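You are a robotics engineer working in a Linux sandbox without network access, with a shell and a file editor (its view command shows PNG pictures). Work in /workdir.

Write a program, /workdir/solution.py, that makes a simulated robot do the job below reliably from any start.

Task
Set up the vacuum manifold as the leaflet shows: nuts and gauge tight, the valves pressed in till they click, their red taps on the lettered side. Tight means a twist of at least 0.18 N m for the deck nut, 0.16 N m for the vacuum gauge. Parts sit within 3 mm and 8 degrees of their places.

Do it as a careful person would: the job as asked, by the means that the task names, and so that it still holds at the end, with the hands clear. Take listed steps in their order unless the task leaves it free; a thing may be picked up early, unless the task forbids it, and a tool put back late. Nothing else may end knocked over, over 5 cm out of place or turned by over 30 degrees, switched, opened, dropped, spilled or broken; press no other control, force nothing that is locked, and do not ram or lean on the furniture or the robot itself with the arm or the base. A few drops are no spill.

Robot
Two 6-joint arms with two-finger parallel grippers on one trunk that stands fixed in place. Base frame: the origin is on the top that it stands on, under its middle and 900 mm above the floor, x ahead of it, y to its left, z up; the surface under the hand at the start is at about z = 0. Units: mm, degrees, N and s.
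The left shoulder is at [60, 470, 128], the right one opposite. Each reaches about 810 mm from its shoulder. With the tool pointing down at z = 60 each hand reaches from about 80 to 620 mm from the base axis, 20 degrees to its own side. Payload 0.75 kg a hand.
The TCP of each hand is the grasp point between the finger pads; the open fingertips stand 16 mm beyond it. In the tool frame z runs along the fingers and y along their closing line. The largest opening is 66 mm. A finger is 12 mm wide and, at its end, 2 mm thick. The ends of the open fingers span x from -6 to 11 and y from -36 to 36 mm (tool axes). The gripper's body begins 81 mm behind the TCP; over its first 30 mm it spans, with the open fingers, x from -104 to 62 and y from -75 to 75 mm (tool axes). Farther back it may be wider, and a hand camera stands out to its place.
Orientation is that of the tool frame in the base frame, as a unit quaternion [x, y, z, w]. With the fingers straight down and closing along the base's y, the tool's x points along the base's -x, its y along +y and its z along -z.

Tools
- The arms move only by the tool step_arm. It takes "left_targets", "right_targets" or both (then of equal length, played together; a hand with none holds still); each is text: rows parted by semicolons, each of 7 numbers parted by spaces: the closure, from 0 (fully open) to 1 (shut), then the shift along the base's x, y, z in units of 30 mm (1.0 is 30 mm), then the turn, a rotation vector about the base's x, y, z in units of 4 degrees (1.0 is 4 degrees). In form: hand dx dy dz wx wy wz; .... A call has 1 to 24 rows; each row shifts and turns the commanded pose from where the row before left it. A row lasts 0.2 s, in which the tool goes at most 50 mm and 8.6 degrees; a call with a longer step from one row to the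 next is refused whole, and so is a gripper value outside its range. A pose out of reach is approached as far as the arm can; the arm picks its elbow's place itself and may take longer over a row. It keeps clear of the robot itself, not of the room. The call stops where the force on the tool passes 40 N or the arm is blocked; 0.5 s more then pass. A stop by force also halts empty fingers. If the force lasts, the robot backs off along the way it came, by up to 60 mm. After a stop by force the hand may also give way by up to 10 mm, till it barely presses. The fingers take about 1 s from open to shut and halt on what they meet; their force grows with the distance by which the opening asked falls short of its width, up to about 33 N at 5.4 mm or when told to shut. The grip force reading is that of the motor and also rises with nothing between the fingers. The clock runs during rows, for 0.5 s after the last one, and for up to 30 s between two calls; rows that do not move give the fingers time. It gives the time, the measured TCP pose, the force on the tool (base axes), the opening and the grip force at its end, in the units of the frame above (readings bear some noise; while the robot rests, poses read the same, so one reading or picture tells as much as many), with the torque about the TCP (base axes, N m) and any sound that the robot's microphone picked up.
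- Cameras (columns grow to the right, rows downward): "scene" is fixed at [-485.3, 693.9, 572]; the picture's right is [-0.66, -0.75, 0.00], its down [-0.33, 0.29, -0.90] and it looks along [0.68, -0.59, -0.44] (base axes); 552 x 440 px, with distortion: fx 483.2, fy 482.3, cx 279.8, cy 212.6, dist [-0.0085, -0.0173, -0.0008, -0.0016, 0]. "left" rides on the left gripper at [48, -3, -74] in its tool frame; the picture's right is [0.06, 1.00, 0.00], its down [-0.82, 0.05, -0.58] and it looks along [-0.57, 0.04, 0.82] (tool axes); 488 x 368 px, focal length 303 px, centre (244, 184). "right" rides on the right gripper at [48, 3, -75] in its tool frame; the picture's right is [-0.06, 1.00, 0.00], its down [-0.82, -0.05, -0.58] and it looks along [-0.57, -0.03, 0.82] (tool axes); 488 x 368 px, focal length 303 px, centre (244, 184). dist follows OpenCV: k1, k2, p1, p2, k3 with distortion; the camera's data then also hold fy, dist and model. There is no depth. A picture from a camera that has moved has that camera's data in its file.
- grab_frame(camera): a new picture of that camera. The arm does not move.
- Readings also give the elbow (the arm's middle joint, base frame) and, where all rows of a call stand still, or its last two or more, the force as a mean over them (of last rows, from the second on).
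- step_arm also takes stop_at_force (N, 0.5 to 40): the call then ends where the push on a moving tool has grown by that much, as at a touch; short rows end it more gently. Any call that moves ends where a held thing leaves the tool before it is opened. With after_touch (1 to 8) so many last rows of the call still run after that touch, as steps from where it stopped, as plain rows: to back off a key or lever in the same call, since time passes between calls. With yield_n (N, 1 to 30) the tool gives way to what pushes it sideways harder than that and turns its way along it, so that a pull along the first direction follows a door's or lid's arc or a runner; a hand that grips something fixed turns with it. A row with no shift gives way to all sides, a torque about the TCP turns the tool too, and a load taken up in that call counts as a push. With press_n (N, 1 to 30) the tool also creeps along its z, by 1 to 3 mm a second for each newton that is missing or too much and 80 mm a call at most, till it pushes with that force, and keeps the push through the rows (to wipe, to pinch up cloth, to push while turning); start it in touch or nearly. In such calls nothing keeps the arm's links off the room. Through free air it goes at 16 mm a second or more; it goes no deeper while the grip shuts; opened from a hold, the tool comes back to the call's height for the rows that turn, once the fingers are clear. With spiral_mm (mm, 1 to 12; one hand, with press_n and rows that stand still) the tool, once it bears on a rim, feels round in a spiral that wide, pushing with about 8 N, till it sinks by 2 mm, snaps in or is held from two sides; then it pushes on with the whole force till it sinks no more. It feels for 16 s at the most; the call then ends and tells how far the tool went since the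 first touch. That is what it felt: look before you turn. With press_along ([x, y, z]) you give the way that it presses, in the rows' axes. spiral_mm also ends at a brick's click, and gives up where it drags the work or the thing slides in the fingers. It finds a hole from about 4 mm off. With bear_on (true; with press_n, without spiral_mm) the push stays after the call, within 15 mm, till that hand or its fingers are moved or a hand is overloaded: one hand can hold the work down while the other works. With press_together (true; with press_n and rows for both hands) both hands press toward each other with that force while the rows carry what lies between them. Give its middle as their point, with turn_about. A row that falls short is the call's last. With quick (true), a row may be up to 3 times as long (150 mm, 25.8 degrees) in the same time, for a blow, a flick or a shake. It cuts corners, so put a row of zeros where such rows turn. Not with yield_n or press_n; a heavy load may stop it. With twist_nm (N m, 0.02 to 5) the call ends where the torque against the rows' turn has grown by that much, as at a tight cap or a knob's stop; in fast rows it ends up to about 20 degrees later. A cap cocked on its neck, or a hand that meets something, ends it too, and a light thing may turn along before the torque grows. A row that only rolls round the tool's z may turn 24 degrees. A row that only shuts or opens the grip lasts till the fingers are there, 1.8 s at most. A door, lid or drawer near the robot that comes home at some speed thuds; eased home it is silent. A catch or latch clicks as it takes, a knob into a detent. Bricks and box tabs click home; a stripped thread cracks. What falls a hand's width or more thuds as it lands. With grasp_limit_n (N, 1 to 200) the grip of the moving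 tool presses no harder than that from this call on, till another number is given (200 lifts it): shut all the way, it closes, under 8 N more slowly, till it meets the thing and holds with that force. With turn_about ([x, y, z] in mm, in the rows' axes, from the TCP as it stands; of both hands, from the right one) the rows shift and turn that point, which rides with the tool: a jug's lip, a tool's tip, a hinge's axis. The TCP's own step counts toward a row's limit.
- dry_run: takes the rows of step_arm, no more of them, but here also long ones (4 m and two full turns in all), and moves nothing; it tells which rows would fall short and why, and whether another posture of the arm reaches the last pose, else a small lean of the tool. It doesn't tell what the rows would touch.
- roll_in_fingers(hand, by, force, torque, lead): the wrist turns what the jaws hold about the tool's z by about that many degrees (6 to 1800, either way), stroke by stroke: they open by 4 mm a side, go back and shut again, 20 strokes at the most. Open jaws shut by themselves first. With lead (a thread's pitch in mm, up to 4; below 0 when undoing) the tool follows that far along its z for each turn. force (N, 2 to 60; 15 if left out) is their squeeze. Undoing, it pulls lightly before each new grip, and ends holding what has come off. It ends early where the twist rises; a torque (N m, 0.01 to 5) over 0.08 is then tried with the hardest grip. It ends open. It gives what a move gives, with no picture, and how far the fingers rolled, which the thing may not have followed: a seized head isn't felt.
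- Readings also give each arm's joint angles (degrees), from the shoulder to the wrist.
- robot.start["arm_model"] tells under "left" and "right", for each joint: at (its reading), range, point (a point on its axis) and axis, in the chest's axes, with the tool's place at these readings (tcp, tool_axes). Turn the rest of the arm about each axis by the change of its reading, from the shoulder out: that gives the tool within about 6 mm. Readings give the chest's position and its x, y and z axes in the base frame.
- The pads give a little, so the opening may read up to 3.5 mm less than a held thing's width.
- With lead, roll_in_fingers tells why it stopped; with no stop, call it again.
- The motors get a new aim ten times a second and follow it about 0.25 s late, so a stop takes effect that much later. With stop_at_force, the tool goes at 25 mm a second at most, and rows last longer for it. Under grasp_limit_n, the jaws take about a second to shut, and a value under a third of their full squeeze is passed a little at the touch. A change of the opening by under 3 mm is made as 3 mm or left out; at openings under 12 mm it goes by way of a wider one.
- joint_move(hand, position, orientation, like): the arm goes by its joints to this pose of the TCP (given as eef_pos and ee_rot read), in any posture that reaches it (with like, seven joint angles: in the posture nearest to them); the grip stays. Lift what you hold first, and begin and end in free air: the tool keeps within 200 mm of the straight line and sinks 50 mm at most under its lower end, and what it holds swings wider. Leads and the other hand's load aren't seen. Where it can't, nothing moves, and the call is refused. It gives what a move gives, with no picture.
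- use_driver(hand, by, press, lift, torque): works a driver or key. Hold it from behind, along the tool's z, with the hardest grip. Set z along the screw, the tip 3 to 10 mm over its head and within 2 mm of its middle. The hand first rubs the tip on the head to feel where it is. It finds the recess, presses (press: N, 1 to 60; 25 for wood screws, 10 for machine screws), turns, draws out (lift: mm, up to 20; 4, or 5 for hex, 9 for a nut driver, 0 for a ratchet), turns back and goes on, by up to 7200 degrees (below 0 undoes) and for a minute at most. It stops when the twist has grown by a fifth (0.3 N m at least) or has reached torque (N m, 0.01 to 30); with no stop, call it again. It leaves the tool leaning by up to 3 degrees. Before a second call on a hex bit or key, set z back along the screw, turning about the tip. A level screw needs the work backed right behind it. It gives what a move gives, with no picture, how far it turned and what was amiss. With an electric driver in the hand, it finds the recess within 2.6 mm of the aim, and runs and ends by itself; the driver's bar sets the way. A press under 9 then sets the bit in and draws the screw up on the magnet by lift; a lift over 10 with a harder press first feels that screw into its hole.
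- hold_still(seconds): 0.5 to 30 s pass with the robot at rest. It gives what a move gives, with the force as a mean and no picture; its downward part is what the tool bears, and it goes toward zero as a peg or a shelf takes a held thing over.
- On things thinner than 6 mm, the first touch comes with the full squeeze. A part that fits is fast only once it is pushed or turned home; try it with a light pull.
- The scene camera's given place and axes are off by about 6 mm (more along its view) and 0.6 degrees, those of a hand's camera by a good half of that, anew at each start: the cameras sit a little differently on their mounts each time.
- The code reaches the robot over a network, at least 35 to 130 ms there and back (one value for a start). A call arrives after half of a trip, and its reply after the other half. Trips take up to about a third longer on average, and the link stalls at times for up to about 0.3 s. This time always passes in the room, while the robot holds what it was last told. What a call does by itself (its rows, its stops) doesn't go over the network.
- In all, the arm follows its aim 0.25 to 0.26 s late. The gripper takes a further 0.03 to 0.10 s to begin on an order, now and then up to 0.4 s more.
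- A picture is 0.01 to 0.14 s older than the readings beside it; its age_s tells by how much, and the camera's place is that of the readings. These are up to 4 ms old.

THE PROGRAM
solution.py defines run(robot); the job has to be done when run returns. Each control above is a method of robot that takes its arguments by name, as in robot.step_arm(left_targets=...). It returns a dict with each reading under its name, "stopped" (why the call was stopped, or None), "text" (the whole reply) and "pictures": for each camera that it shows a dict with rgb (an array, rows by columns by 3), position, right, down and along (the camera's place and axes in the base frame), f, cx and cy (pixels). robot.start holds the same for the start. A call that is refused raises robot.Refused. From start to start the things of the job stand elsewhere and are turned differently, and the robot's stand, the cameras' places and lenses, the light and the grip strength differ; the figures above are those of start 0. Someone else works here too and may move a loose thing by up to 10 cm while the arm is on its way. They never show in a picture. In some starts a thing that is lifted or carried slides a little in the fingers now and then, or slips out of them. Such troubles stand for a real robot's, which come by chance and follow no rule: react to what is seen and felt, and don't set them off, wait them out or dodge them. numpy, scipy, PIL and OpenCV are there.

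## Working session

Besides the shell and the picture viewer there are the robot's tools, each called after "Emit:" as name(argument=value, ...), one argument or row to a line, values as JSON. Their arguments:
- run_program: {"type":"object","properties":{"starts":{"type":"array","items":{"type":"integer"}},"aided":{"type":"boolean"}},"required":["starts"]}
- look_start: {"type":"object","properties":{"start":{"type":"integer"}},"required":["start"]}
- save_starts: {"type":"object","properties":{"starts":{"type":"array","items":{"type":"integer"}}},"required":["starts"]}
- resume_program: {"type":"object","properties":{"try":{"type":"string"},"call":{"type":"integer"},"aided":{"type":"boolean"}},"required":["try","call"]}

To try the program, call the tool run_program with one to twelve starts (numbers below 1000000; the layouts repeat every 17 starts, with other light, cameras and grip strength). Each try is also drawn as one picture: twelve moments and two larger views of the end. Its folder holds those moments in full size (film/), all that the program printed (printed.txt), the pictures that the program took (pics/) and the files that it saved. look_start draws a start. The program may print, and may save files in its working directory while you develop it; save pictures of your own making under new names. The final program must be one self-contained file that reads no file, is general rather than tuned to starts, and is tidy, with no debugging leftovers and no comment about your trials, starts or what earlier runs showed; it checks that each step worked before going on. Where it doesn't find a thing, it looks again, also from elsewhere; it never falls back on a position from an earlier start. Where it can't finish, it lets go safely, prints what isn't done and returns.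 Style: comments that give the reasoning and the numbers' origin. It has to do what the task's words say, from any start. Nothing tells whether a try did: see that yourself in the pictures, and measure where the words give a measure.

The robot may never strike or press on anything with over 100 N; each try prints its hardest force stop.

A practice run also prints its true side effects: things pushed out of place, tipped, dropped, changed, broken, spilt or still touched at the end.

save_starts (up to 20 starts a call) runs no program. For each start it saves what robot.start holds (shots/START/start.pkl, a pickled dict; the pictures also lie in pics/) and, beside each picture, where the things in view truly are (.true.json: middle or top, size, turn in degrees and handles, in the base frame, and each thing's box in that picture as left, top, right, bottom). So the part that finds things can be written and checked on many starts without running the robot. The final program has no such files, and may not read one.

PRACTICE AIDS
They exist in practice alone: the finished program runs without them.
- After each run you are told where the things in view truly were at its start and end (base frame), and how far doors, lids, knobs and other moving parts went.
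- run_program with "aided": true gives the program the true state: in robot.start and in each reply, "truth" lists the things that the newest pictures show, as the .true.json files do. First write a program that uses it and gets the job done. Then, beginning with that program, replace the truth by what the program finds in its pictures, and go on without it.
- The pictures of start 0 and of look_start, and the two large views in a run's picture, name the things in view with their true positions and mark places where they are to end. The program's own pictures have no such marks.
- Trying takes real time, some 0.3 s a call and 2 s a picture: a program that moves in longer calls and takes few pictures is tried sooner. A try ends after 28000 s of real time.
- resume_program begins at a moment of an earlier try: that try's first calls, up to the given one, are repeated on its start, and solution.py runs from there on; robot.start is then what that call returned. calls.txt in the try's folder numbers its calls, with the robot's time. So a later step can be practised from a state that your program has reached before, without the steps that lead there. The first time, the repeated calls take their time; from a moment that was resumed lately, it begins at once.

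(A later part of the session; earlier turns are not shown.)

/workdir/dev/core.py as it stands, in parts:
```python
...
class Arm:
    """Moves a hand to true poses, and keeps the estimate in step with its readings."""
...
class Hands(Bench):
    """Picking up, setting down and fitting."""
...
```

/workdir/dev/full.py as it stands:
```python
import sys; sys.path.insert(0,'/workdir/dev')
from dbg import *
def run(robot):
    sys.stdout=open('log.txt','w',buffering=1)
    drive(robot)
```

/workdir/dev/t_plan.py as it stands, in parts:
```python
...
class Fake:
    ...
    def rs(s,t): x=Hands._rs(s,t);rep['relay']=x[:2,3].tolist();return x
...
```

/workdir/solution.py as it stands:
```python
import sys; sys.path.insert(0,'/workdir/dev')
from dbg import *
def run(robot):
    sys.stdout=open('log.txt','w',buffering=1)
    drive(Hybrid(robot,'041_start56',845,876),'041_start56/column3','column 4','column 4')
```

```bash
cd /workdir && cat src/e_arm.py; cat dev/t_plan.py dev/sum.py dev/build.py
```

```text
# ---------------------------------------------------------------------------- the arms

JOINTS = [0, 1, 3, 4, 5, 6]                   # the third of the seven readings is a dummy
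FULL_OPENING = 66.0
# Friction holds each joint back by this much (degrees) in the way that it last moved; measured
# from the readings of moves to and fro.
FRICTION_LAG = np.array([.14, .97, .52, .16, .28, .2])
# The arm is straight at an elbow reading of 11.  The command lies some 6 mm beyond the sagging
# arm, so moves keep 8 mm of stretch in hand and plans 20 mm.
ELBOW_MOVING, ELBOW_PLANNED = 30.0, 41.0

# What the hands keep off, as boxes in their frames, with room for the ways in which the robot may
# stand: the trunk, which leans back, the arms' feet, the leaflet, the shelf, and things under it.
FIXTURES = [(np.eye(4), np.array(corners, float)) for corners in (
    ((-45, -45, 0), (45, 45, 100)), ((-200, -25, 0), (5, 25, 250)), ((-200, -25, 0), (-30, 25, 700)),
    ((-50, 360, 0), (170, 580, 10)), ((-50, -580, 0), (170, -360, 10)),
    ((470, -900, 300), (900, 900, 360)), ((550, -900, 0), (900, 900, 300)),
    ((475, -380, 0), (900, -230, 70)))]
FIXTURES.append((at(388, 90, 0, -6) @ frame(rotation_of([0, 20 * DEG, 0])), np.array([(0, -235, 0), (200, 240, 320)])))
# The robot keeps a hand about 90 mm from the axis of a shoulder: an octagon of four boxes.
FIXTURES += [(at(60, y, 0, yaw), np.array([(-88, -36, 0), (88, 36, 200)]))
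             for y in (-470, 470) for yaw in (0, 45, 90, 135)]


def hand_points(opening):
    """Points on the fingers, the gripper's body, its camera and the wrist, in the tool frame."""
    fingers = np.vstack([finger_outline(opening, side)[:6] for side in (-1, 1)])
    body = [*product((-50, 0, 50), (-75, 0, 75), [-81]), *product((-104, 62), (-30, 30), (-81, -130))]
    wrist = list(product((-30, 30), (-30, 30), (-180, -230)))
    return np.vstack([fingers, (fingers[:-1] + fingers[1:]) / 2, body, (62, 0, -65), wrist])


def distance(points, boxes):
    """How far the nearest point is from these boxes; below zero inside one."""
    nearest = np.inf
    for pose, (low, high) in boxes:
        local = apply(inv(pose), points)
        out = np.maximum(low - local, local - high)
        inside = np.minimum(out[:, :2].max(1), 0) * (out[:, 2] < 0)
        nearest = min(nearest, (np.linalg.norm(np.maximum(out, 0), axis=1) + inside).min())
    return nearest


class Linkage(Node):
    """An arm's joints.  Its states are each joint's offset and its give under gravity."""

    def __init__(self, world, model, chest):
        super().__init__(world)
        self.give_slot = world.new_states(6)
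        self.offset, self.give = np.zeros(6), np.zeros(6)
        self.axes = np.array(model["axis"])[JOINTS]
        self.axes /= np.linalg.norm(self.axes, axis=1)[:, None]
        self.shoulder = np.array(model["point"][1]) + UP * chest[2]
        self.points = np.array(model["point"])[JOINTS] - model["point"][1]
        self.zero = self.angles = np.array(model["at"])[JOINTS]
        self.limits = np.array(model["range"])[JOINTS]
        self.tool = frame(Rotation.from_matrix(np.array(model["tool_axes"]).T).as_matrix(),
                          np.subtract(model["tcp"], model["point"][1]))
        # The task tells of errors of 2 to 6 degrees at the hand, which change with the load.
        self.parent = Node(world).put(None, frame(None, self.shoulder), spread((7, 7, 4), .4))
        self.loosen(np.full(6, 2.0))
        world.cov[self.give_slot, self.give_slot] = np.eye(6) * .5 ** 2

    def chain(self, angles):
        """From the shoulder: the tool's pose, the joints' axes and points on them."""
        pose, axes, points = np.eye(4), [], []
        for axis, point, turn in zip(self.axes, self.points, (angles - self.zero) * DEG):
            axes.append(pose[:3, :3] @ axis)
            points.append(apply(pose, point))
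            rotation = rotation_of(axis * turn)
            pose = pose @ frame(rotation, point - rotation @ point)
        return pose @ self.tool, np.array(axes), np.array(points)

    def load(self, angles):
        """Gravity's torque on each joint in N m, from rough masses of the links and the hand."""
        tool, axes, points = self.chain(angles)
        masses = ((.8, (points[1] + points[2]) / 2, 2), (.7, (points[2] + points[4]) / 2, 3),
                  (.4, points[4], 4), (.9, apply(tool, (0, 0, -110)), 6))
        torque = np.zeros(6)
        for mass, centre, joints in masses:
            lever = centre - points[:joints]
            torque[:joints] += mass * (axes[:joints, 1] * lever[:, 0] - axes[:joints, 0] * lever[:, 1])
        return torque * 9.81e-3

    def bent(self, angles):
        return angles + self.offset + self.give * self.load(angles)

    def read_pose(self, angles):
        """The tool's pose as the robot reads it at these angles."""
        return frame(None, self.shoulder) @ self.chain(angles)[0]

    def pose(self, angles=None):
        return self.parent.pose() @ self.chain(self.bent(self.angles if angles is None else angles))[0]

    def jacobian(self):
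        _, axes, points = self.chain(self.bent(self.angles))
        turns = adjoint(self.parent.pose()) @ np.c_[np.cross(points, axes), axes].T * DEG
        matrix = self.parent.jacobian()
        matrix[:, self.slot], matrix[:, self.give_slot] = turns, turns * self.load(self.angles)
        return matrix

    def nudge(self, change):
        self.offset, self.give = self.offset + change[self.slot], self.give + change[self.give_slot]

    def rates(self, angles):
        """The tool's shift and turn for a degree of each joint."""
        tool, axes, points = self.chain(angles)
        return np.c_[np.cross(axes, tool[:3, 3] - points), axes].T * DEG

    def solve(self, target, angles, pose_at):
        """The angles near these at which pose_at gives the target; None if there are none."""
        for _ in range(40):
            miss = gap(pose_at(angles), target)
            if np.abs(miss / spread(.01, .005)).max() < 1:
                return angles
            step = np.linalg.lstsq(self.rates(angles), miss, rcond=None)[0]
            angles = angles + step / max(1, np.abs(step).max() / 20)
        return None


class Arm:
    """Moves a hand to true poses, and keeps the estimate in step with its readings."""

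    def __init__(self, robot, world, side):
        self.robot, self.world, self.side = robot, world, side
        self.links = Linkage(world, robot.start["arm_model"][side], robot.start["chest position"])
        self.tool = Node(world).put(self.links, np.eye(4), self.UNMODELLED)
        self.closure, self.held, self.heard = 0.0, None, ""
        self.note(robot.start)
        self.last_view = self.top = self.links.angles
        self.commanded = self.links.read_pose(self.links.angles)[:3, :3]
        data = robot.start["pictures"][side]
        self.mount = inv(self.links.read_pose(self.links.angles)) @ self.camera_pose(data)
        self.camera = Node(world).put(self.tool, self.mount, spread((2, 2, 4), .35))
        self.fit_fingers(Picture(data))

    # What the joints' model leaves unexplained; it changes over about 100 mm of travel.
    UNMODELLED = spread(.7, .2)

    @staticmethod
    def camera_pose(data):
        axes = np.array([data["right"], data["down"], data["along"]]).T
        return frame(Rotation.from_matrix(axes).as_matrix(), data["position"])

    def note(self, reply):
        """Take in a reply's readings; the TCP's is finer than the angles', so it refines them."""
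        angles = np.array(reply[self.side + "_joint angles"])[JOINTS]
        rates = self.links.rates(angles)[:3]
        miss = reply[self.side + "_eef_pos"] - self.links.read_pose(angles)[:3, 3]
        self.links.angles = angles + rates.T @ np.linalg.solve(rates @ rates.T + np.eye(3), miss)
        self.opening = reply[self.side + "_gripper_width"]
        self.reply = reply
        self.heard += reply["text"].partition("heard:")[2].partition("\n")[0]

    def fit_fingers(self, picture):
        """The fingers are fixed to the tool, so their outline tells where the camera sits."""
        self.tool.shape = finger_shape(self.opening)
        self.calibrated = bool(self.world.match(picture, self.camera, [self.tool], .7))
        self.tool.shape = None

    def pose(self):
        return self.tool.pose()

    def outline(self):
        """Points on the hand and on what it holds, in the tool frame."""
        load = self.held.stack() if self.held else []
        return np.vstack([hand_points(self.opening)] + [apply(inv(self.pose()) @ part.pose(), part.shape.rows[::4, :3])
                                                        for part in load])

    def photo(self):
        """A new picture.  The unmodelled error fades with the way gone since the last one."""
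        data = self.robot.grab_frame(camera=self.side)["pictures"][self.side]
        way = gap(self.links.read_pose(self.last_view), self.links.read_pose(self.links.angles))
        kept = .97 * np.exp(-np.square(way / spread(100, 25)).sum())
        self.last_view = self.links.angles
        self.tool.local = exp(kept * gap(np.eye(4), self.tool.local))
        self.world.cov[self.tool.slot] *= kept
        self.world.cov[:, self.tool.slot] *= kept
        self.tool.loosen(self.UNMODELLED * np.sqrt(1 - kept ** 2))
        picture = Picture(data)
        if not self.calibrated:
            self.fit_fingers(picture)
        picture.mask_fingers(inv(self.camera.local), self.opening)
        return picture

    def angles_for(self, target, near=None):
        """The readings at which the tool is truly at the target, or None out of reach."""
        links = self.links
        angles = links.solve(target @ inv(self.tool.local), links.angles if near is None else near,
                             links.pose)
        if angles is None or angles[2] < ELBOW_MOVING or (angles < links.limits[:, 0] + 2).any() \
                or (angles > links.limits[:, 1] - 2).any():
            return None
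        return angles

    def send(self, steps, **options):
        """Play these shifts and turns as rows; False if a wanted stop ended them."""
        for first in range(0, len(steps), 24):
            rows = steps[first:first + 24]
            text = ";".join(" ".join(f"{v:.5f}" for v in (self.closure, *row / spread(30, 4)))
                            for row in rows)
            self.note(self.robot.step_arm(**{self.side + "_targets": text}, **options))
            for row in rows:
                self.commanded = rotation_of(row[3:]) @ self.commanded
            stopped, short = self.reply["stopped"], "out of reach" in self.reply["text"]
            if stopped or short:
                self.commanded = self.links.read_pose(self.links.angles)[:3, :3]
            if self.held and self.opening < .6 * self.held.hold.width:
                raise Trouble(f"the {self.held.name} slipped out of the fingers")
            if short or stopped and not options:
                raise Trouble(f"the {self.side} arm did not get there: {stopped or 'out of reach'}")
            if stopped:
                return False
        return True

    def play(self, commands, **options):
        """Lead the command through these joint angles."""
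        steps, last = [], self.links.read_pose(self.links.angles)
        for command in commands:
            pose = self.links.read_pose(command)
            step, last = gap(last, pose), pose
            parts = int(max(np.linalg.norm(step[:3]) / 48, np.linalg.norm(step[3:]) / DEG / 8.4)) + 1
            steps += [step / parts] * parts
        return self.send(steps, **options)

    def follow(self, path, **options):
        """Go through these joint angles, each command leading its joint by the friction's lag.

        The lead is taken back at the end, or else the joints would creep on.
        """
        angles, commands, run, lag = self.links.angles, [], np.zeros(6), np.zeros(6)
        for ahead in path:
            turn = ahead - angles
            run = np.where(run * turn >= 0, run + turn, turn)
            lag = np.where(np.abs(run) > .04, FRICTION_LAG * np.sign(run), lag)
            commands.append(ahead + lag)
            angles = ahead
        return self.play(commands + [commands[-1], angles], **options)

    def line(self, targets, step):
        """Joint angles along straight lines through true poses, at most step mm apart."""
        pose, path = self.pose(), [self.links.angles]
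        for target in targets:
            way = gap(pose, target)
            rows = max(np.linalg.norm(way[:3]) / step, np.linalg.norm(way[3:]) / DEG / 7)
            for share in np.linspace(0, 1, int(rows + .99) + 1)[1:]:
                between = frame(rotation_of(way[3:] * share) @ pose[:3, :3], pose[:3, 3] + way[:3] * share)
                path.append(self.angles_for(between, path[-1]))
                if path[-1] is None:
                    raise Trouble(f"the {self.side} arm cannot reach {between[:3, 3].round()}")
            pose = target
        return path[1:] or path

    def move(self, *targets, step=35.0, **options):
        return self.follow(self.line(targets, step), **options)

    def glide(self, target, step=2.5, **options):
        """Go on towards a pose with no lead, as the joints are sliding that way already."""
        return self.play(self.line([target], step), **options)

    def approach(self, target, point=(0, 0, 15), aside=4.0):
        """Come down onto a pose with a point of the tool on its mark to about 0.7 mm.

        Small moves to and fro vanish in the friction.  So the way is a slant on which the waist
        slides too, in stages that each make up for most of the miss; the rest of it is noise.
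        Returns False if something holds the hand up.
        """
        side = np.cross(UP, target[:3, 3] - self.links.shoulder)
        slant = 20 * UP + aside * side / np.linalg.norm(side)
        mark = frame(None, slant) @ target @ at(*point)
        self.move(mark @ inv(at(*point)))
        self.top = self.links.angles
        for share in (.6, .33, .13, 0):
            pose = self.pose() @ at(*point)
            miss = gap(pose, mark) * np.repeat([.75, .5], 3)
            ahead = frame(None, share * slant) @ target @ at(*point)
            aim = frame(rotation_of(miss[3:]) @ pose[:3, :3], pose[:3, 3] + miss[:3] + gap(mark, ahead)[:3])
            self.glide(aim @ inv(at(*point)))
            mark = ahead
            if share < .6 and gap(mark, self.pose() @ at(*point))[2] > 7:     # friction may take the first
                return False
        return True

    def relax(self):
        """Take back the lag that the joints built up in an approach, so that they stay put."""
        turn = self.links.angles - self.top
        self.play([self.links.angles - np.clip(turn, -FRICTION_LAG, FRICTION_LAG)])

    def press(self, force):
        """Push straight down, and ease off again, or the soft arm would lunge when let go.

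        Under a load from below the hand swings outwards; a lead of one in eight cancels the side force.
        """
        inward = (self.links.shoulder - self.pose()[:3, 3]) * (1, 1, 0)
        turn = self.links.read_pose(self.links.angles)[:3, :3] @ self.pose()[:3, :3].T
        way = turn @ (.125 * inward / np.linalg.norm(inward) - UP)
        for push, rows in ((force, 10), (1, 6)):
            self.send([np.zeros(6)] * rows, press_n=push, press_along=way.tolist())

    def roll(self, angle, step=23.0, **options):
        """Turn the last joint alone, clockwise from above.

        That takes the commanded axis of the tool; the measured one sags by a degree or two.
        """
        rows = int(abs(angle) / step) + 1
        return self.send([np.r_[0, 0, 0, self.commanded[:, 2] * angle * DEG / rows]] * rows, **options)

    def rolled(self):
        """How far the last joint stands clockwise from the middle of its range."""
        return self.links.angles[5] * np.sign(self.links.axes[5] @ self.links.tool[:3, 2])

    def posture_for(self, target):
        """The readings for a pose with the elbow up and the wrist unflipped, or None."""
        wrist = apply(target, (0, 0, -200))
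        waist = self.links.axes[0, 2] * bearing(wrist - self.links.shoulder)
        angles = self.angles_for(target, np.array([waist, 0, 70, 0, 90, 0]))
        return angles if angles is not None and angles[2] > ELBOW_PLANNED else None

    def raised(self, pose, height):
        """A pose lifted to this height, and drawn towards the shoulder for reach and room."""
        inward = (self.links.shoulder - pose[:3, 3]) * (1, 1, 0)
        best, most, points = None, -np.inf, self.outline()
        for share in np.arange(0, .3, .03):
            lifted = frame(None, UP * max(height - pose[2, 3], 0) + share * inward) @ pose
            room = min(distance(apply(lifted, points), FIXTURES), 15)
            if room > most and self.posture_for(lifted) is not None:
                best, most = lifted, room
        if best is None:
            raise Trouble(f"the {self.side} arm cannot reach {pose[:3, 3].round()}")
        return best

    def travel(self, target, height):
        """Rise to this height, swing over the target by the joints, and sink onto it."""
        start, end = self.raised(self.pose(), height), self.raised(target, height)
        first, last = self.posture_for(start), self.posture_for(end)
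        way = [start]
        for share in np.linspace(0, 1, 2 + int(np.abs(last - first).max() / 20))[1:-1]:
            between = self.links.pose(first + share * (last - first)) @ self.tool.local
            way.append(self.raised(between, min(start[2, 3], end[2, 3])))
        self.move(*way, end, target)

    def set_opening(self, opening, **options):
        self.closure = float(np.clip(1 - opening / FULL_OPENING, 0, 1))
        self.play([self.links.angles], **options)


# kinematic rehearsal on the true layouts: reach and clearance of every planned path
import sys,json,glob; sys.path.insert(0,'/workdir/dev')
from dbg import *
class Fake:
    Refused=RuntimeError
    def __init__(s,k): s.start=pickle.load(open(f'/workdir/shots/{k}/start.pkl','rb'))
def build(k,rng=None):
    b=Job(Fake(k));tr=json.load(open(glob.glob(f'/workdir/shots/{k}/pics/*scene*.true.json')[0]))['things']
    def get(n): return [t for t in tr if t['name']==n]
    def P(t): return at(*t['centre'][:2],0,t['yaw'])
    for th,n in((b.base,'manifold base'),(b.deck,'manifold deck'),(b.trough,'waste trough'),(b.gauge,'vacuum gauge')): th.put(None,P(get(n)[0]),NUDGED)
    N=get('deck nut')
    for i in (0,1): b.nuts[i].put(None,P(N[i]) if i<len(N) else at(130,-330),NUDGED)
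    F=get('column funnel');b.funnel_rack.put(None,at(*np.mean([f['centre'][:2] for f in F],0),0,F[0]['yaw']+90),NUDGED)
    C=get('spin column');b.rack.put(None,at(*np.mean([f['centre'][:2] for f in C],0),0,C[0]['yaw']+90)@at(0,-22.5),NUDGED)
    return b
def mock(b,rep):
    def play(arm,commands,**o):
        for c in commands[:-1] if len(commands)>2 else commands:
            arm.links.angles=c;rep['elbow']=min(rep.get('elbow',999),c[2])
            if rep.get('travel'):
                pts=apply(arm.pose(),hand_points(arm.opening))
                if arm.held:
                    for p in arm.held.stack(): pts=np.vstack([pts,apply(p.pose(),p.shape.rows[::6,:3])])
                    low=arm.held.pose()[2,3]
                d=b.clearance(pts,[])
                if d<rep.get('clear',(99,))[0]: rep['clear']=(round(d),arm.side,arm.pose()[:3,3].round().tolist())
        arm.links.angles=commands[-1];return True
    Arm.play=play;Arm.follow=lambda arm,path,**o:play(arm,list(path)+[path[-1]]*2)
    Arm.relax=lambda a:None;Arm.press=lambda a,f:setattr(a,'heard','snap')
    def so(arm,o,**k): arm.opening=o if o else rep['w']
    Arm.set_opening=so
    if not hasattr(Arm,'_travel'): Arm._travel=Arm.travel;Hands._pick=Hands.pick;Hands._rs=Hands.relay_spot
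    def travel(arm,*a): rep['travel']=1;Arm._travel(arm,*a);rep['travel']=0
    Arm.travel=travel
    def pick(s,arm,p):
        rep['w']=p.hold.width;m=s.best_grip(arm,p,p.pose(),p.stack())[0];rep['merit']=min(rep.get('merit',99),round(m) if m>-99 else -99);Hands._pick(s,arm,p)
    Hands.pick=pick
    def rs(s,t): x=Hands._rs(s,t);rep['relay']=x[:2,3].tolist();return x
    Hands.relay_spot=rs
    Bench.in_place=lambda s,a,t:True;Hands.see_hold=lambda s,a:(None,True);World.update=lambda *a:[b.base]
    def lower(s,arm,place,f): arm.move(place@inv(arm.held.local));return 0
    Hands.lower=lower
    def misfit(s,arm,g): g.part.put(g.support,g.seat,NUDGED);return np.zeros(6)
    Hands.misfit=misfit
    def screw(s,arm,p,seat,tips): arm.opening=p.hold.opening;arm.move(at(z=45)@arm.pose())
    Hands.screw=screw
if __name__=='__main__':
  for k in sys.argv[1:]:
    b=build(int(k));rep={};mock(b,rep);b.park(b.right);out=[]
    for name,step in b.steps()[1:]:
        rep.clear()
        try: step()
        except Trouble as e: out.append(f'{name} !!! {e}');break
        s=''
        if rep.get('clear',(99,))[0]<10: s+=f" clear{rep['clear']}"
        if rep.get('merit',99)<6: s+=f" merit{rep['merit']}"
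        if rep.get('elbow',99)<38: s+=f" elbow{rep['elbow']:.0f}"
        if 'relay' in rep and 'nut' not in name: s+=f" relay{rep['relay']}"
        if s: out.append(name+s)
    print(k,' | '.join(out),flush=True)
import sys,re,glob
for d in sorted(glob.glob('/workdir/runs/'+sys.argv[1]+'*')):
    out=[];name=None;t=t0=0;c={}
    def flush():
        if name: out.append('%s %ds%s'%(name,t-t0,''.join(' %s%d'%kv for kv in c.items())))
    for l in open(d+'/log.txt'):
        m=re.match(r'\d+ t(\d+)',l)
        if m: t=int(m[1])
        if l.startswith('====='): flush();name=l[6:].strip().replace('funnel ','f').replace('valve ','v').replace('column ','c').replace('nut ','n');t0=t;c={}
        for k,pat in (('L',' lower -> '),('NF',' NO\n'),('H','hold NOT'),('M','no match'),('T','twist_'),('B','BACKOFF'),('!','TROUBLE')):
            if pat in l: c[k]=c.get(k,0)+1
    flush();print(d.split('/')[-1],'| '.join(out).replace(' L1|','|'))
import glob,sys
src=''.join(open(f).read() for f in sorted(glob.glob('/workdir/src/*.py')))
open('/workdir/dev/core.py','w').write(src.rstrip()+'\n')
if len(sys.argv)>1: open('/workdir/solution.py','w').write(src.rstrip()+'\n')
```

```bash
cd /workdir && export OMP_NUM_THREADS=1 OPENBLAS_NUM_THREADS=1 && python dev/build.py && python - <<'E'
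import re
p='dev/t_plan.py';s=open(p).read()
s=s.replace("def rs(s,t): x=Hands._rs(s,t)","def rs(s,*t): x=Hands._rs(s,*t)")
s=s.replace("World.update=lambda *a:[b.base]","World.update=lambda *a:[b.base];Arm.photo=lambda a:None")
open(p,'w').write(s)
E
ls shots | tr '\n' ' '; (time python dev/t_plan.py 0 1 2 3 4 5 6 7 8 > /tmp/a.out 2>&1 &  python dev/t_plan.py 9 10 11 12 13 14 15 16 > /tmp/b.out 2>&1; wait); cat /tmp/a.out /tmp/b.out
```

```text
0 1 10 11 12 13 14 15 16 2 3 4 5 6 7 8 9 0 deck merit-1 | valve 1 clear(-14, 'left', [193.0, 485.0, 129.0]) merit-14 | column 1 clear(4, 'left', [201.0, 520.0, 124.0]) merit4 | funnel 1 merit3 relay[170.0, -50.0] | funnel 2 merit4 | funnel 3 merit4 | funnel 4 merit5
1 waste trough merit1 | deck clear(4, 'left', [326.0, 358.0, 84.0]) | column 4 clear(8, 'left', [358.0, 510.0, 167.0]) | funnel 1 merit2 relay[170.0, -80.0] | funnel 2 merit4 | funnel 3 merit4 | funnel 4 merit5
2 waste trough merit-5 | gauge clear(5, 'right', [353.0, -202.0, 152.0]) | valve 1 clear(5, 'left', [213.0, 492.0, 129.0]) merit4 | funnel 1 merit2 relay[170.0, -70.0] | funnel 2 merit4 | funnel 3 merit4 | funnel 4 merit5
3 waste trough clear(-13, 'right', [311.0, -155.0, 80.0]) relay[150.0, -140.0] | gauge clear(-15, 'right', [430.0, -191.0, 90.0]) merit-33 | valve 1 clear(4, 'left', [214.0, 476.0, 129.0]) merit4 | column 1 clear(6, 'left', [211.0, 521.0, 124.0]) | funnel 1 merit1 relay[170.0, -110.0] | funnel 2 merit3 | funnel 3 merit3 | funnel 4 merit5
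4 nut 2 clear(8, 'right', [144.0, -332.0, 100.0]) | funnel 1 clear(-9, 'right', [383.0, -217.0, 61.0]) merit-19 relay[170.0, -60.0] | funnel 2 merit4 | funnel 3 merit4 | funnel 4 merit5 | tidying up clear(-18, 'right', [393.0, -209.0, 31.0])
5 waste trough merit2 | nut 2 clear(-6, 'right', [124.0, -341.0, 118.0]) merit-6 | valve 1 clear(-11, 'left', [198.0, 479.0, 129.0]) merit-11 | column 1 clear(5, 'left', [204.0, 523.0, 124.0]) merit5 | funnel 1 merit4 relay[190.0, -80.0] | funnel 2 merit4 | funnel 3 merit3 | funnel 4 merit5
6 waste trough merit-4 | valve 1 clear(-27, 'left', [182.0, 468.0, 129.0]) merit-27 | column 1 clear(-13, 'left', [192.0, 513.0, 112.0]) merit-14 | funnel 1 merit2 relay[170.0, -80.0] | funnel 2 merit4 | funnel 3 merit4 | funnel 4 merit5
7 waste trough relay[150.0, -120.0] | valve 1 clear(-3, 'left', [207.0, 462.0, 129.0]) merit-3 | column 1 clear(5, 'left', [207.0, 510.0, 124.0]) merit5 | funnel 1 clear(-15, 'left', [72.0, -57.0, 139.0]) merit3 relay[150.0, -120.0] | funnel 2 merit3 | funnel 3 merit3 | funnel 4 merit5
8 waste trough merit-4 | gauge clear(0, 'right', [353.0, -203.0, 149.0]) | funnel 1 clear(-1, 'left', [66.0, -74.0, 179.0]) merit2 relay[170.0, -100.0] | funnel 2 merit3 | funnel 3 merit3 | funnel 4 merit5
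9 waste trough relay[170.0, -100.0] | valve 1 clear(-18, 'left', [186.0, 480.0, 129.0]) merit-19 | column 1 clear(-4, 'left', [206.0, 525.0, 112.0]) merit-4 | funnel 1 merit2 relay[170.0, -80.0] | funnel 2 merit4 | funnel 3 merit4 | funnel 4 merit5
10 waste trough merit-1 | deck clear(9, 'left', [203.0, 348.0, 84.0]) merit-14 | gauge clear(0, 'right', [421.0, -215.0, 96.0]) merit-14 | funnel 1 clear(-15, 'left', [72.0, -57.0, 139.0]) merit3 relay[150.0, -120.0] | funnel 2 merit3 | funnel 3 merit1 | funnel 4 merit5
11 waste trough relay[170.0, -130.0] | gauge clear(-6, 'right', [433.0, -215.0, 96.0]) merit-23 | valve 4 clear(5, 'left', [391.0, 352.0, 154.0]) | column 4 clear(4, 'left', [360.0, 505.0, 167.0]) | funnel 1 clear(-19, 'left', [68.0, -17.0, 156.0]) merit1 relay[150.0, -150.0] | funnel 2 clear(-20, 'left', [85.0, -8.0, 190.0]) merit1 | funnel 3 merit1 | funnel 4 merit3
12 waste trough relay[170.0, -130.0] | valve 1 clear(5, 'left', [215.0, 459.0, 129.0]) merit5 | column 1 clear(5, 'left', [213.0, 501.0, 124.0]) merit5 | funnel 1 clear(-15, 'left', [72.0, -57.0, 139.0]) merit3 relay[150.0, -120.0] | funnel 2 merit3 | funnel 3 merit3 | funnel 4 merit5
13 nut 1 clear(-6, 'right', [128.0, -338.0, 100.0]) merit-6 | gauge clear(6, 'right', [360.0, -296.0, 166.0]) | valve 1 clear(-7, 'left', [203.0, 488.0, 129.0]) merit-7 | column 1 clear(5, 'left', [209.0, 523.0, 124.0]) merit5 | funnel 1 merit2 relay[170.0, -90.0] | funnel 2 merit3 | funnel 3 merit3 | funnel 4 merit5
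14 waste trough relay[170.0, -130.0] | gauge clear(7, 'right', [351.0, -216.0, 149.0]) | column 4 clear(5, 'left', [359.0, 517.0, 167.0]) | funnel 1 clear(-15, 'left', [72.0, -57.0, 139.0]) merit3 relay[150.0, -120.0] | funnel 2 merit3 | funnel 3 merit3 | funnel 4 merit5
15 waste trough merit-4 | deck clear(-3, 'left', [350.0, 356.0, 135.0]) | nut 2 clear(-6, 'right', [124.0, -341.0, 118.0]) merit-6 | column 4 clear(9, 'left', [354.0, 503.0, 167.0]) | funnel 1 merit2 relay[150.0, -90.0] | funnel 2 merit3 | funnel 3 merit3 | funnel 4 merit5
16 waste trough merit-4 | valve 4 clear(7, 'left', [389.0, 352.0, 153.0]) merit0 | column 3 clear(7, 'left', [356.0, 513.0, 167.0]) | column 4 clear(1, 'left', [364.0, 507.0, 173.0]) merit-3 | funnel 1 clear(2, 'right', [331.0, -182.0, 180.0]) merit-11 relay[170.0, -110.0] | funnel 2 merit3 | funnel 3 merit3 | funnel 4 merit5 | tidying up clear(-9, 'right', [378.0, -214.0, 31.0])
real	3m50.087s
user	3m46.816s
sys	0m0.353s
```

```bash
cd /workdir && cp dev/full.py solution.py
```

```text
(no output)
```

Emit:
run_program(
  starts=[59,60,61,62,63,64,65,66],
)

```text
start 59: the program ran to its end; ended at 1622 s after 1042 calls; force stops 0; side effects: none; picture: runs/045_start59/film.png
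truly, at the start (base frame, mm): manifold base middle [250.0, 118.0, 42.0], turned -106.0 degrees; waste trough middle [237.0, -113.0, 22.0], turned -3.0 degrees; manifold deck middle [339.0, 386.0, 6.0], turned 3.0 degrees; spin column middle [261.0, 530.0, 26.0], turned -91.0 degrees; column funnel middle [205.0, -196.0, 34.0], turned -89.0 degrees; spin column middle [306.0, 529.0, 26.0], turned -91.0 degrees; column funnel middle [250.0, -195.0, 34.0], turned -89.0 degrees; spin column middle [351.0, 529.0, 26.0], turned -91.0 degrees; column funnel middle [295.0, -194.0, 34.0], turned -89.0 degrees; spin column middle [396.0, 528.0, 26.0], turned -91.0 degrees; column funnel middle [340.0, -194.0, 34.0], turned -89.0 degrees; deck nut middle [129.0, -304.0, 8.0], turned -126.0 degrees; deck nut middle [219.0, -295.0, 8.0], turned -110.0 degrees; vacuum gauge middle [383.0, -262.0, 18.0], turned -69.0 degrees; luer valve middle [257.0, 485.0, 29.0], turned -91.0 degrees; luer valve middle [302.0, 484.0, 29.0], turned -91.0 degrees
truly, at the end (base frame, mm): manifold base middle [246.0, 120.0, 42.0], turned -103.0 degrees; manifold deck middle [253.0, 150.0, 66.0], turned -103.0 degrees; spin column middle [239.0, 92.0, 111.0], turned -127.0 degrees; column funnel middle [239.0, 92.0, 145.0], turned -28.0 degrees; spin column middle [248.0, 131.0, 111.0], turned -123.0 degrees; column funnel middle [248.0, 131.0, 145.0], turned -178.0 degrees; spin column middle [257.0, 170.0, 111.0], turned -123.0 degrees; column funnel middle [258.0, 170.0, 145.0], turned -177.0 degrees; spin column middle [266.0, 209.0, 111.0], turned -123.0 degrees; column funnel middle [266.0, 209.0, 145.0], turned -103.0 degrees; deck nut middle [277.0, 252.0, 80.0], turned -118.0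 degrees; deck nut middle [229.0, 47.0, 80.0], turned -46.0 degrees; vacuum gauge middle [214.0, -18.0, 68.0], turned 30.0 degrees; luer valve middle [236.0, 93.0, 83.0], turned -104.0 degrees; luer valve middle [245.0, 132.0, 83.0], turned -105.0 degrees; luer valve middle [254.0, 171.0, 83.0], turned -104.0 degrees

start 60: the program ran to its end; ended at 1483 s after 998 calls; force stops 0; side effects: none; picture: runs/045_start60/film.png
truly, at the start (base frame, mm): manifold base middle [209.0, 132.0, 42.0], turned -64.0 degrees; waste trough middle [271.0, -112.0, 22.0], turned -21.0 degrees; manifold deck middle [288.0, 385.0, 6.0], turned 2.0 degrees; spin column middle [204.0, 523.0, 26.0], turned -97.0 degrees; column funnel middle [214.0, -220.0, 34.0], turned -89.0 degrees; spin column middle [248.0, 518.0, 26.0], turned -97.0 degrees; column funnel middle [259.0, -220.0, 34.0], turned -89.0 degrees; spin column middle [293.0, 512.0, 26.0], turned -97.0 degrees; column funnel middle [304.0, -219.0, 34.0], turned -89.0 degrees; spin column middle [338.0, 507.0, 26.0], turned -97.0 degrees; column funnel middle [349.0, -218.0, 34.0], turned -89.0 degrees; deck nut middle [134.0, -284.0, 8.0], turned -101.0 degrees; deck nut middle [147.0, -205.0, 8.0], turned -101.0 degrees; vacuum gauge middle [332.0, -294.0, 18.0], turned -103.0 degrees; luer valve middle [195.0, 479.0, 29.0], turned -97.0 degrees; luer valve middle [240.0, 474.0, 29.0], turned -97.0 degrees
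truly, at the end (base frame, mm): manifold base middle [198.0, 139.0, 42.0], turned -67.0 degrees; manifold deck middle [186.0, 167.0, 66.0], turned -67.0 degrees; spin column middle [209.0, 111.0, 111.0], turned -113.0 degrees; column funnel middle [209.0, 111.0, 145.0], turned 6.0 degrees; spin column middle [194.0, 148.0, 111.0], turned -88.0 degrees; column funnel middle [194.0, 148.0, 145.0], turned -139.0 degrees; spin column middle [179.0, 185.0, 111.0], turned -88.0 degrees; column funnel middle [179.0, 184.0, 145.0], turned -128.0 degrees; column funnel middle [163.0, 222.0, 145.0], turned -68.0 degrees; deck nut middle [227.0, 69.0, 80.0], turned 5.0 degrees; deck nut middle [146.0, 263.0, 80.0], turned -38.0 degrees; vacuum gauge middle [253.0, 7.0, 68.0], turned -29.0 degrees; luer valve middle [207.0, 110.0, 82.0], turned -67.0 degrees; luer valve middle [191.0, 147.0, 82.0], turned -68.0 degrees; luer valve middle [176.0, 184.0, 83.0], turned -68.0 degrees; wide parts block middle [268.0, 493.0, 9.0], turned -97.0 degrees

start 61: the program ran to its end; ended at 1523 s after 1054 calls; force stops 0; side effects: none; picture: runs/045_start61/film.png
truly, at the start (base frame, mm): manifold base middle [239.0, 86.0, 42.0], turned -84.0 degrees; waste trough middle [205.0, -139.0, 22.0], turned 3.0 degrees; manifold deck middle [166.0, 341.0, 6.0], turned 11.0 degrees; spin column middle [251.0, 526.0, 26.0], turned -98.0 degrees; column funnel middle [204.0, -225.0, 34.0], turned -84.0 degrees; spin column middle [296.0, 520.0, 26.0], turned -98.0 degrees; column funnel middle [248.0, -220.0, 34.0], turned -84.0 degrees; spin column middle [341.0, 514.0, 26.0], turned -98.0 degrees; column funnel middle [293.0, -215.0, 34.0], turned -84.0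 degrees; spin column middle [385.0, 508.0, 26.0], turned -98.0 degrees; column funnel middle [338.0, -211.0, 34.0], turned -84.0 degrees; deck nut middle [92.0, -292.0, 8.0], turned -108.0 degrees; deck nut middle [384.0, -296.0, 8.0], turned -102.0 degrees; vacuum gauge middle [433.0, -204.0, 18.0], turned -89.0 degrees; luer valve middle [242.0, 482.0, 29.0], turned -98.0 degrees; luer valve middle [287.0, 476.0, 29.0], turned -98.0 degrees
truly, at the end (base frame, mm): manifold base middle [230.0, 94.0, 42.0], turned -84.0 degrees; manifold deck middle [227.0, 125.0, 66.0], turned 96.0 degrees; spin column middle [233.0, 66.0, 111.0], turned -109.0 degrees; column funnel middle [233.0, 65.0, 145.0], turned -99.0 degrees; spin column middle [229.0, 105.0, 111.0], turned -108.0 degrees; column funnel middle [229.0, 106.0, 145.0], turned -146.0 degrees; spin column middle [225.0, 145.0, 111.0], turned -107.0 degrees; column funnel middle [225.0, 145.0, 145.0], turned -146.0 degrees; spin column middle [220.0, 185.0, 111.0], turned -106.0 degrees; column funnel middle [219.0, 185.0, 145.0], turned -84.0 degrees; deck nut middle [238.0, 20.0, 80.0], turned -175.0 degrees; vacuum gauge middle [244.0, -47.0, 68.0], turned -65.0 degrees; luer valve middle [230.0, 65.0, 82.0], turned -81.0 degrees; luer valve middle [226.0, 105.0, 82.0], turned -84.0 degrees; luer valve middle [222.0, 145.0, 82.0], turned -84.0 degrees; luer valve middle [217.0, 184.0, 83.0], turned -83.0 degrees

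start 62: the program ran to its end; ended at 1469 s after 991 calls; force stops 1, the hardest at 40 N; side effects: none; picture: runs/045_start62/film.png
truly, at the start (base frame, mm): manifold base middle [271.0, 78.0, 42.0], turned -86.0 degrees; waste trough middle [247.0, -142.0, 22.0], turned 5.0 degrees; manifold deck middle [339.0, 370.0, 6.0], turned 8.0 degrees; spin column middle [280.0, 530.0, 26.0], turned -98.0 degrees; column funnel middle [190.0, -223.0, 34.0], turned -85.0 degrees; spin column middle [325.0, 524.0, 26.0], turned -98.0 degrees; column funnel middle [235.0, -219.0, 34.0], turned -85.0 degrees; spin column middle [369.0, 517.0, 26.0], turned -98.0 degrees; column funnel middle [279.0, -215.0, 34.0], turned -85.0 degrees; spin column middle [414.0, 511.0, 26.0], turned -98.0 degrees; column funnel middle [324.0, -212.0, 34.0], turned -85.0 degrees; deck nut middle [125.0, -200.0, 8.0], turned -75.0 degrees; deck nut middle [381.0, -267.0, 8.0], turned -73.0 degrees; vacuum gauge middle [449.0, -201.0, 18.0], turned -82.0 degrees; luer valve middle [271.0, 486.0, 29.0], turned -98.0 degrees; luer valve middle [315.0, 480.0, 29.0], turned -98.0 degrees
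truly, at the end (base frame, mm): manifold base middle [263.0, 81.0, 42.0], turned -87.0 degrees; manifold deck middle [261.0, 111.0, 66.0], turned -87.0 degrees; spin column middle [264.0, 51.0, 111.0], turned -109.0 degrees; column funnel middle [264.0, 51.0, 145.0], turned -101.0 degrees; spin column middle [262.0, 91.0, 111.0], turned -108.0 degrees; column funnel middle [262.0, 91.0, 145.0], turned -101.0 degrees; spin column middle [259.0, 131.0, 111.0], turned -110.0 degrees; column funnel middle [258.0, 130.0, 145.0], turned -130.0 degrees; spin column middle [257.0, 170.0, 111.0], turned -107.0 degrees; column funnel middle [256.0, 170.0, 145.0], turned -101.0 degrees; deck nut middle [268.0, 6.0, 80.0], turned -125.0 degrees; deck nut middle [255.0, 216.0, 80.0], turned 22.0 degrees; vacuum gauge middle [272.0, -61.0, 68.0], turned -43.0 degrees; luer valve middle [262.0, 51.0, 83.0], turned -87.0 degrees; luer valve middle [259.0, 91.0, 82.0], turned -86.0 degrees; luer valve middle [257.0, 131.0, 83.0], turned -85.0 degrees

start 63: the program ran to its end; ended at 1573 s after 1088 calls; force stops 1, the hardest at 41 N; side effects: none; picture: runs/045_start63/film.png
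truly, at the start (base frame, mm): manifold base middle [210.0, 95.0, 42.0], turned -69.0 degrees; waste trough middle [234.0, -147.0, 22.0], turned -1.0 degrees; manifold deck middle [275.0, 365.0, 6.0], turned 6.0 degrees; spin column middle [224.0, 506.0, 26.0], turned -86.0 degrees; column funnel middle [237.0, -219.0, 34.0], turned -88.0 degrees; spin column middle [269.0, 509.0, 26.0], turned -86.0 degrees; column funnel middle [282.0, -218.0, 34.0], turned -88.0 degrees; spin column middle [314.0, 511.0, 26.0], turned -86.0 degrees; column funnel middle [327.0, -216.0, 34.0], turned -88.0 degrees; spin column middle [359.0, 514.0, 26.0], turned -86.0 degrees; column funnel middle [372.0, -215.0, 34.0], turned -88.0 degrees; deck nut middle [107.0, -228.0, 8.0], turned -107.0 degrees; deck nut middle [123.0, -301.0, 8.0], turned -60.0 degrees; vacuum gauge middle [334.0, -291.0, 18.0], turned -62.0 degrees; luer valve middle [224.0, 460.0, 29.0], turned -86.0 degrees; luer valve middle [269.0, 463.0, 29.0], turned -86.0 degrees
truly, at the end (base frame, mm): manifold base middle [202.0, 99.0, 42.0], turned -71.0 degrees; manifold deck middle [193.0, 129.0, 66.0], turned -71.0 degrees; spin column middle [212.0, 72.0, 111.0], turned -91.0 degrees; column funnel middle [212.0, 72.0, 145.0], turned -6.0 degrees; spin column middle [199.0, 110.0, 111.0], turned -72.0 degrees; column funnel middle [199.0, 110.0, 145.0], turned -133.0 degrees; spin column middle [186.0, 148.0, 111.0], turned -72.0 degrees; column funnel middle [186.0, 147.0, 145.0], turned -133.0 degrees; spin column middle [173.0, 186.0, 111.0], turned -71.0 degrees; column funnel middle [173.0, 186.0, 145.0], turned -71.0 degrees; deck nut middle [159.0, 227.0, 80.0], turned 172.0 degrees; deck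 nut middle [227.0, 28.0, 80.0], turned -82.0 degrees; vacuum gauge middle [248.0, -35.0, 68.0], turned 4.0 degrees; luer valve middle [209.0, 71.0, 82.0], turned -70.0 degrees; luer valve middle [196.0, 109.0, 82.0], turned -71.0 degrees; luer valve middle [184.0, 147.0, 82.0], turned -72.0 degrees

start 64: the program ran to its end; ended at 1556 s after 1032 calls; force stops 1, the hardest at 40 N; side effects: none; picture: runs/045_start64/film.png
truly, at the start (base frame, mm): manifold base middle [217.0, 135.0, 42.0], turned -80.0 degrees; waste trough middle [272.0, -118.0, 22.0], turned -9.0 degrees; manifold deck middle [311.0, 408.0, 6.0], turned 1.0 degrees; spin column middle [218.0, 532.0, 26.0], turned -93.0 degrees; column funnel middle [112.0, -225.0, 34.0], turned -87.0 degrees; spin column middle [263.0, 530.0, 26.0], turned -93.0 degrees; column funnel middle [157.0, -222.0, 34.0], turned -87.0 degrees; spin column middle [307.0, 527.0, 26.0], turned -93.0 degrees; column funnel middle [202.0, -220.0, 34.0], turned -87.0 degrees; spin column middle [352.0, 525.0, 26.0], turned -93.0 degrees; column funnel middle [247.0, -218.0, 34.0], turned -87.0 degrees; deck nut middle [134.0, -327.0, 8.0], turned -59.0 degrees; deck nut middle [276.0, -292.0, 8.0], turned -67.0 degrees; vacuum gauge middle [423.0, -244.0, 18.0], turned -95.0 degrees; luer valve middle [212.0, 487.0, 29.0], turned -93.0 degrees; luer valve middle [257.0, 485.0, 29.0], turned -93.0 degrees
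truly, at the end (base frame, mm): manifold base middle [198.0, 154.0, 42.0], turned -83.0 degrees; manifold deck middle [195.0, 183.0, 66.0], turned -83.0 degrees; spin column middle [202.0, 124.0, 111.0], turned -108.0 degrees; column funnel middle [202.0, 124.0, 145.0], turned -10.0 degrees; spin column middle [197.0, 164.0, 111.0], turned -103.0 degrees; column funnel middle [197.0, 164.0, 145.0], turned -156.0 degrees; spin column middle [192.0, 203.0, 111.0], turned -101.0 degrees; column funnel middle [192.0, 203.0, 145.0], turned -98.0 degrees; spin column middle [187.0, 242.0, 111.0], turned -107.0 degrees; column funnel middle [187.0, 242.0, 145.0], turned -98.0 degrees; deck nut middle [208.0, 79.0, 80.0], turned -152.0 degrees; deck nut middle [181.0, 288.0, 80.0], turned -176.0 degrees; vacuum gauge middle [216.0, 13.0, 68.0], turned 9.0 degrees; luer valve middle [199.0, 123.0, 82.0], turned -82.0 degrees; luer valve middle [194.0, 163.0, 82.0], turned -82.0 degrees; luer valve middle [189.0, 203.0, 82.0], turned -84.0 degrees

start 65: the program ran to its end; ended at 1541 s after 1078 calls; force stops 0; side effects: none; picture: runs/045_start65/film.png
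truly, at the start (base frame, mm): manifold base middle [258.0, 91.0, 42.0], turned -94.0 degrees; waste trough middle [279.0, -130.0, 22.0], turned 1.0 degrees; manifold deck middle [250.0, 330.0, 6.0], turned -7.0 degrees; spin column middle [278.0, 514.0, 26.0], turned -85.0 degrees; column funnel middle [265.0, -205.0, 34.0], turned -87.0 degrees; spin column middle [323.0, 518.0, 26.0], turned -85.0 degrees; column funnel middle [310.0, -203.0, 34.0], turned -87.0 degrees; spin column middle [367.0, 522.0, 26.0], turned -85.0 degrees; column funnel middle [355.0, -201.0, 34.0], turned -87.0 degrees; spin column middle [412.0, 527.0, 26.0], turned -85.0 degrees; column funnel middle [400.0, -199.0, 34.0], turned -87.0 degrees; deck nut middle [183.0, -307.0, 8.0], turned -89.0 degrees; deck nut middle [326.0, -324.0, 8.0], turned -53.0 degrees; vacuum gauge middle [390.0, -311.0, 18.0], turned -95.0 degrees; luer valve middle [279.0, 469.0, 29.0], turned -85.0 degrees; luer valve middle [324.0, 473.0, 29.0], turned -85.0 degrees
truly, at the end (base frame, mm): manifold base middle [245.0, 93.0, 42.0], turned -93.0 degrees; manifold deck middle [247.0, 122.0, 66.0], turned -93.0 degrees; spin column middle [243.0, 63.0, 111.0], turned -114.0 degrees; column funnel middle [243.0, 62.0, 145.0], turned -32.0 degrees; spin column middle [245.0, 103.0, 111.0], turned -93.0 degrees; column funnel middle [245.0, 102.0, 145.0], turned -154.0 degrees; spin column middle [247.0, 142.0, 111.0], turned -92.0 degrees; column funnel middle [247.0, 142.0, 145.0], turned -168.0 degrees; spin column middle [249.0, 182.0, 111.0], turned -92.0 degrees; column funnel middle [249.0, 182.0, 145.0], turned -93.0 degrees; deck nut middle [241.0, 18.0, 80.0], turned -99.0 degrees; deck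 nut middle [252.0, 228.0, 80.0], turned -62.0 degrees; vacuum gauge middle [237.0, -49.0, 68.0], turned -47.0 degrees; luer valve middle [240.0, 63.0, 82.0], turned -94.0 degrees; luer valve middle [242.0, 103.0, 83.0], turned -93.0 degrees; luer valve middle [244.0, 142.0, 83.0], turned -92.0 degrees

start 66: the program ran to its end; ended at 1797 s after 1270 calls; force stops 0; side effects: none; picture: runs/045_start66/film.png
truly, at the start (base frame, mm): manifold base middle [195.0, 123.0, 42.0], turned -72.0 degrees; waste trough middle [196.0, -127.0, 22.0], turned -2.0 degrees; manifold deck middle [356.0, 372.0, 6.0], turned 3.0 degrees; spin column middle [238.0, 514.0, 26.0], turned -94.0 degrees; column funnel middle [212.0, -196.0, 34.0], turned -102.0 degrees; spin column middle [282.0, 511.0, 26.0], turned -94.0 degrees; column funnel middle [256.0, -205.0, 34.0], turned -102.0 degrees; spin column middle [327.0, 508.0, 26.0], turned -94.0 degrees; column funnel middle [300.0, -215.0, 34.0], turned -102.0 degrees; spin column middle [372.0, 505.0, 26.0], turned -94.0 degrees; column funnel middle [344.0, -224.0, 34.0], turned -102.0 degrees; deck nut middle [125.0, -186.0, 8.0], turned -71.0 degrees; deck nut middle [143.0, -292.0, 8.0], turned -61.0 degrees; vacuum gauge middle [318.0, -309.0, 18.0], turned -104.0 degrees; luer valve middle [232.0, 469.0, 29.0], turned -94.0 degrees; luer valve middle [277.0, 466.0, 29.0], turned -94.0 degrees
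truly, at the end (base frame, mm): manifold base middle [185.0, 127.0, 42.0], turned -76.0 degrees; manifold deck middle [177.0, 157.0, 66.0], turned -76.0 degrees; column funnel middle [192.0, 99.0, 145.0], turned -2.0 degrees; column funnel middle [182.0, 138.0, 145.0], turned -142.0 degrees; column funnel middle [172.0, 176.0, 145.0], turned -107.0 degrees; spin column middle [162.0, 215.0, 111.0], turned -76.0 degrees; column funnel middle [162.0, 215.0, 145.0], turned -62.0 degrees; deck nut middle [152.0, 258.0, 80.0], turned -70.0 degrees; deck nut middle [203.0, 54.0, 80.0], turned -97.0 degrees; vacuum gauge middle [219.0, -11.0, 68.0], turned -89.0 degrees; luer valve middle [189.0, 98.0, 82.0], turned -76.0 degrees; luer valve middle [179.0, 137.0, 82.0], turned -76.0 degrees; luer valve middle [169.0, 176.0, 83.0], turned -77.0 degrees; luer valve middle [160.0, 214.0, 83.0], turned -75.0 degrees; wide parts block middle [304.0, 485.0, 9.0], turned -93.0 degrees; narrow parts block middle [280.0, -209.0, 9.0], turned -102.0 degrees
```

```bash
cd /workdir && python dev/sum.py 045 && grep -h -E "BACKOFF|TROUBLE" runs/045*/log.txt | cut -c1-260; cat runs/045_start59/printed.txt | tail -5
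```

```text
045_start59 survey 43s NF8| waste trough 58s L1 M1| deck 53s| n1 289s L2 H1 B1 T9| n2 216s L2 T8| gauge 168s L1 T6| v1 55s| v2 46s| v3 51s| v4 43s| c1 47s| c2 46s| c3 52s| c4 57s| f1 100s L2| f2 57s| f3 51s| f4 45s| check of f1 3s| check of f2 2s| check of f3 2s| tidying up 129s M1 B1 L1
045_start60 survey 41s NF8| waste trough 138s M2 NF1 L4| deck 41s| n1 216s L2 T8| n2 239s L2 T8| gauge 155s L1 T6| v1 62s| v2 43s| v3 42s| v4 41s| c1 43s| c2 56s| c3 49s| c4 44s| f1 85s L2| f2 45s| f3 49s| f4 51s| check of f1 2s| check of f2 2s| check of f3 2s| tidying up 33s L1
045_start61 survey 50s NF9| waste trough 122s M1 NF1 B1 L3| deck 64s B1| n1 224s L2 T9| n2 208s L2 T8| gauge 160s L2 T6| v1 50s| v2 59s| v3 57s| v4 62s| c1 42s| c2 49s| c3 43s| c4 59s| f1 83s L2| f2 51s| f3 47s| f4 51s| check of f1 2s| check of f2 2s| check of f3 2s| tidying up 33s L1
045_start62 survey 32s NF6| waste trough 111s L3| deck 53s| n1 224s L2 H1 T9| n2 233s L2 T8| gauge 163s L1 T6| v1 62s| v2 59s| v3 44s| v4 42s| c1 44s| c2 44s| c3 45s| c4 43s| f1 87s L2| f2 41s| f3 55s| f4 45s| check of f1 3s| check of f2 2s| check of f3 2s| tidying up 31s L1
045_start63 survey 41s NF8| waste trough 89s L2| deck 53s L1 M1| n1 247s L2 T8| n2 284s L2 T9| gauge 167s L1 T6| v1 78s| v2 59s| v3 42s| v4 57s| c1 44s| c2 51s| c3 45s| c4 45s| f1 88s L2| f2 42s| f3 45s| f4 45s| check of f1 2s| check of f2 2s| check of f3 2s| tidying up 36s L1
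045_start64 survey 38s NF8| waste trough 94s L3| deck 41s| n1 352s M1 NF1 L2 H1 T13| n2 216s L2 T8| gauge 154s L1 T6| v1 51s| v2 44s| v3 53s| v4 53s| c1 42s| c2 52s| c3 46s| c4 44s| f1 93s L2| f2 45s| f3 49s| f4 46s| check of f1 3s| check of f2 2s| check of f3 2s| tidying up 32s L1
045_start65 survey 48s NF9| waste trough 88s L2 M2| deck 51s| n1 242s L2 H1 T9| n2 245s L4 T8| gauge 143s L1 T6| v1 65s| v2 58s| v3 62s| v4 41s| c1 53s| c2 43s| c3 44s| c4 43s| f1 104s L2| f2 54s| f3 62s| f4 44s| check of f1 2s| check of f2 2s| check of f3 2s| tidying up 36s L1
045_start66 survey 38s NF8| waste trough 439s L25 B2| deck 41s| n1 221s L2 H1 T8| n2 228s L2 T8| gauge 169s L1 T6| v1 46s| v2 63s| v3 58s| v4 47s| c1 44s| c2 45s| c3 44s| c4 43s| f1 86s L2| f2 43s| f3 54s| f4 45s| check of f1 2s| check of f2 2s| check of f3 2s| tidying up 33s L1
nut 1: the nut 1 does not show in the fingers BACKOFF insist:1758 > fasten:1679 > fit:1551 > check_hold:1332
tidying up: cannot get hold of the funnel rack BACKOFF insist:1758 > tidy_up:1735 > pick:1371
waste trough: the waste trough is out of the left arm's reach BACKOFF insist:1758 > lay:1667 > take:1478 > pick:1344
deck: the left arm did not get there: out of reach BACKOFF insist:1758 > lay:1667 > take:1478 > pick:1351 > move:1022 > follow:1005 > play:991 > send:978
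waste trough: the waste trough does not go into its place BACKOFF insist:1758 > lay:1668 > fit:1562
waste trough: the waste trough does not go into its place BACKOFF insist:1758 > lay:1668 > fit:1562
```

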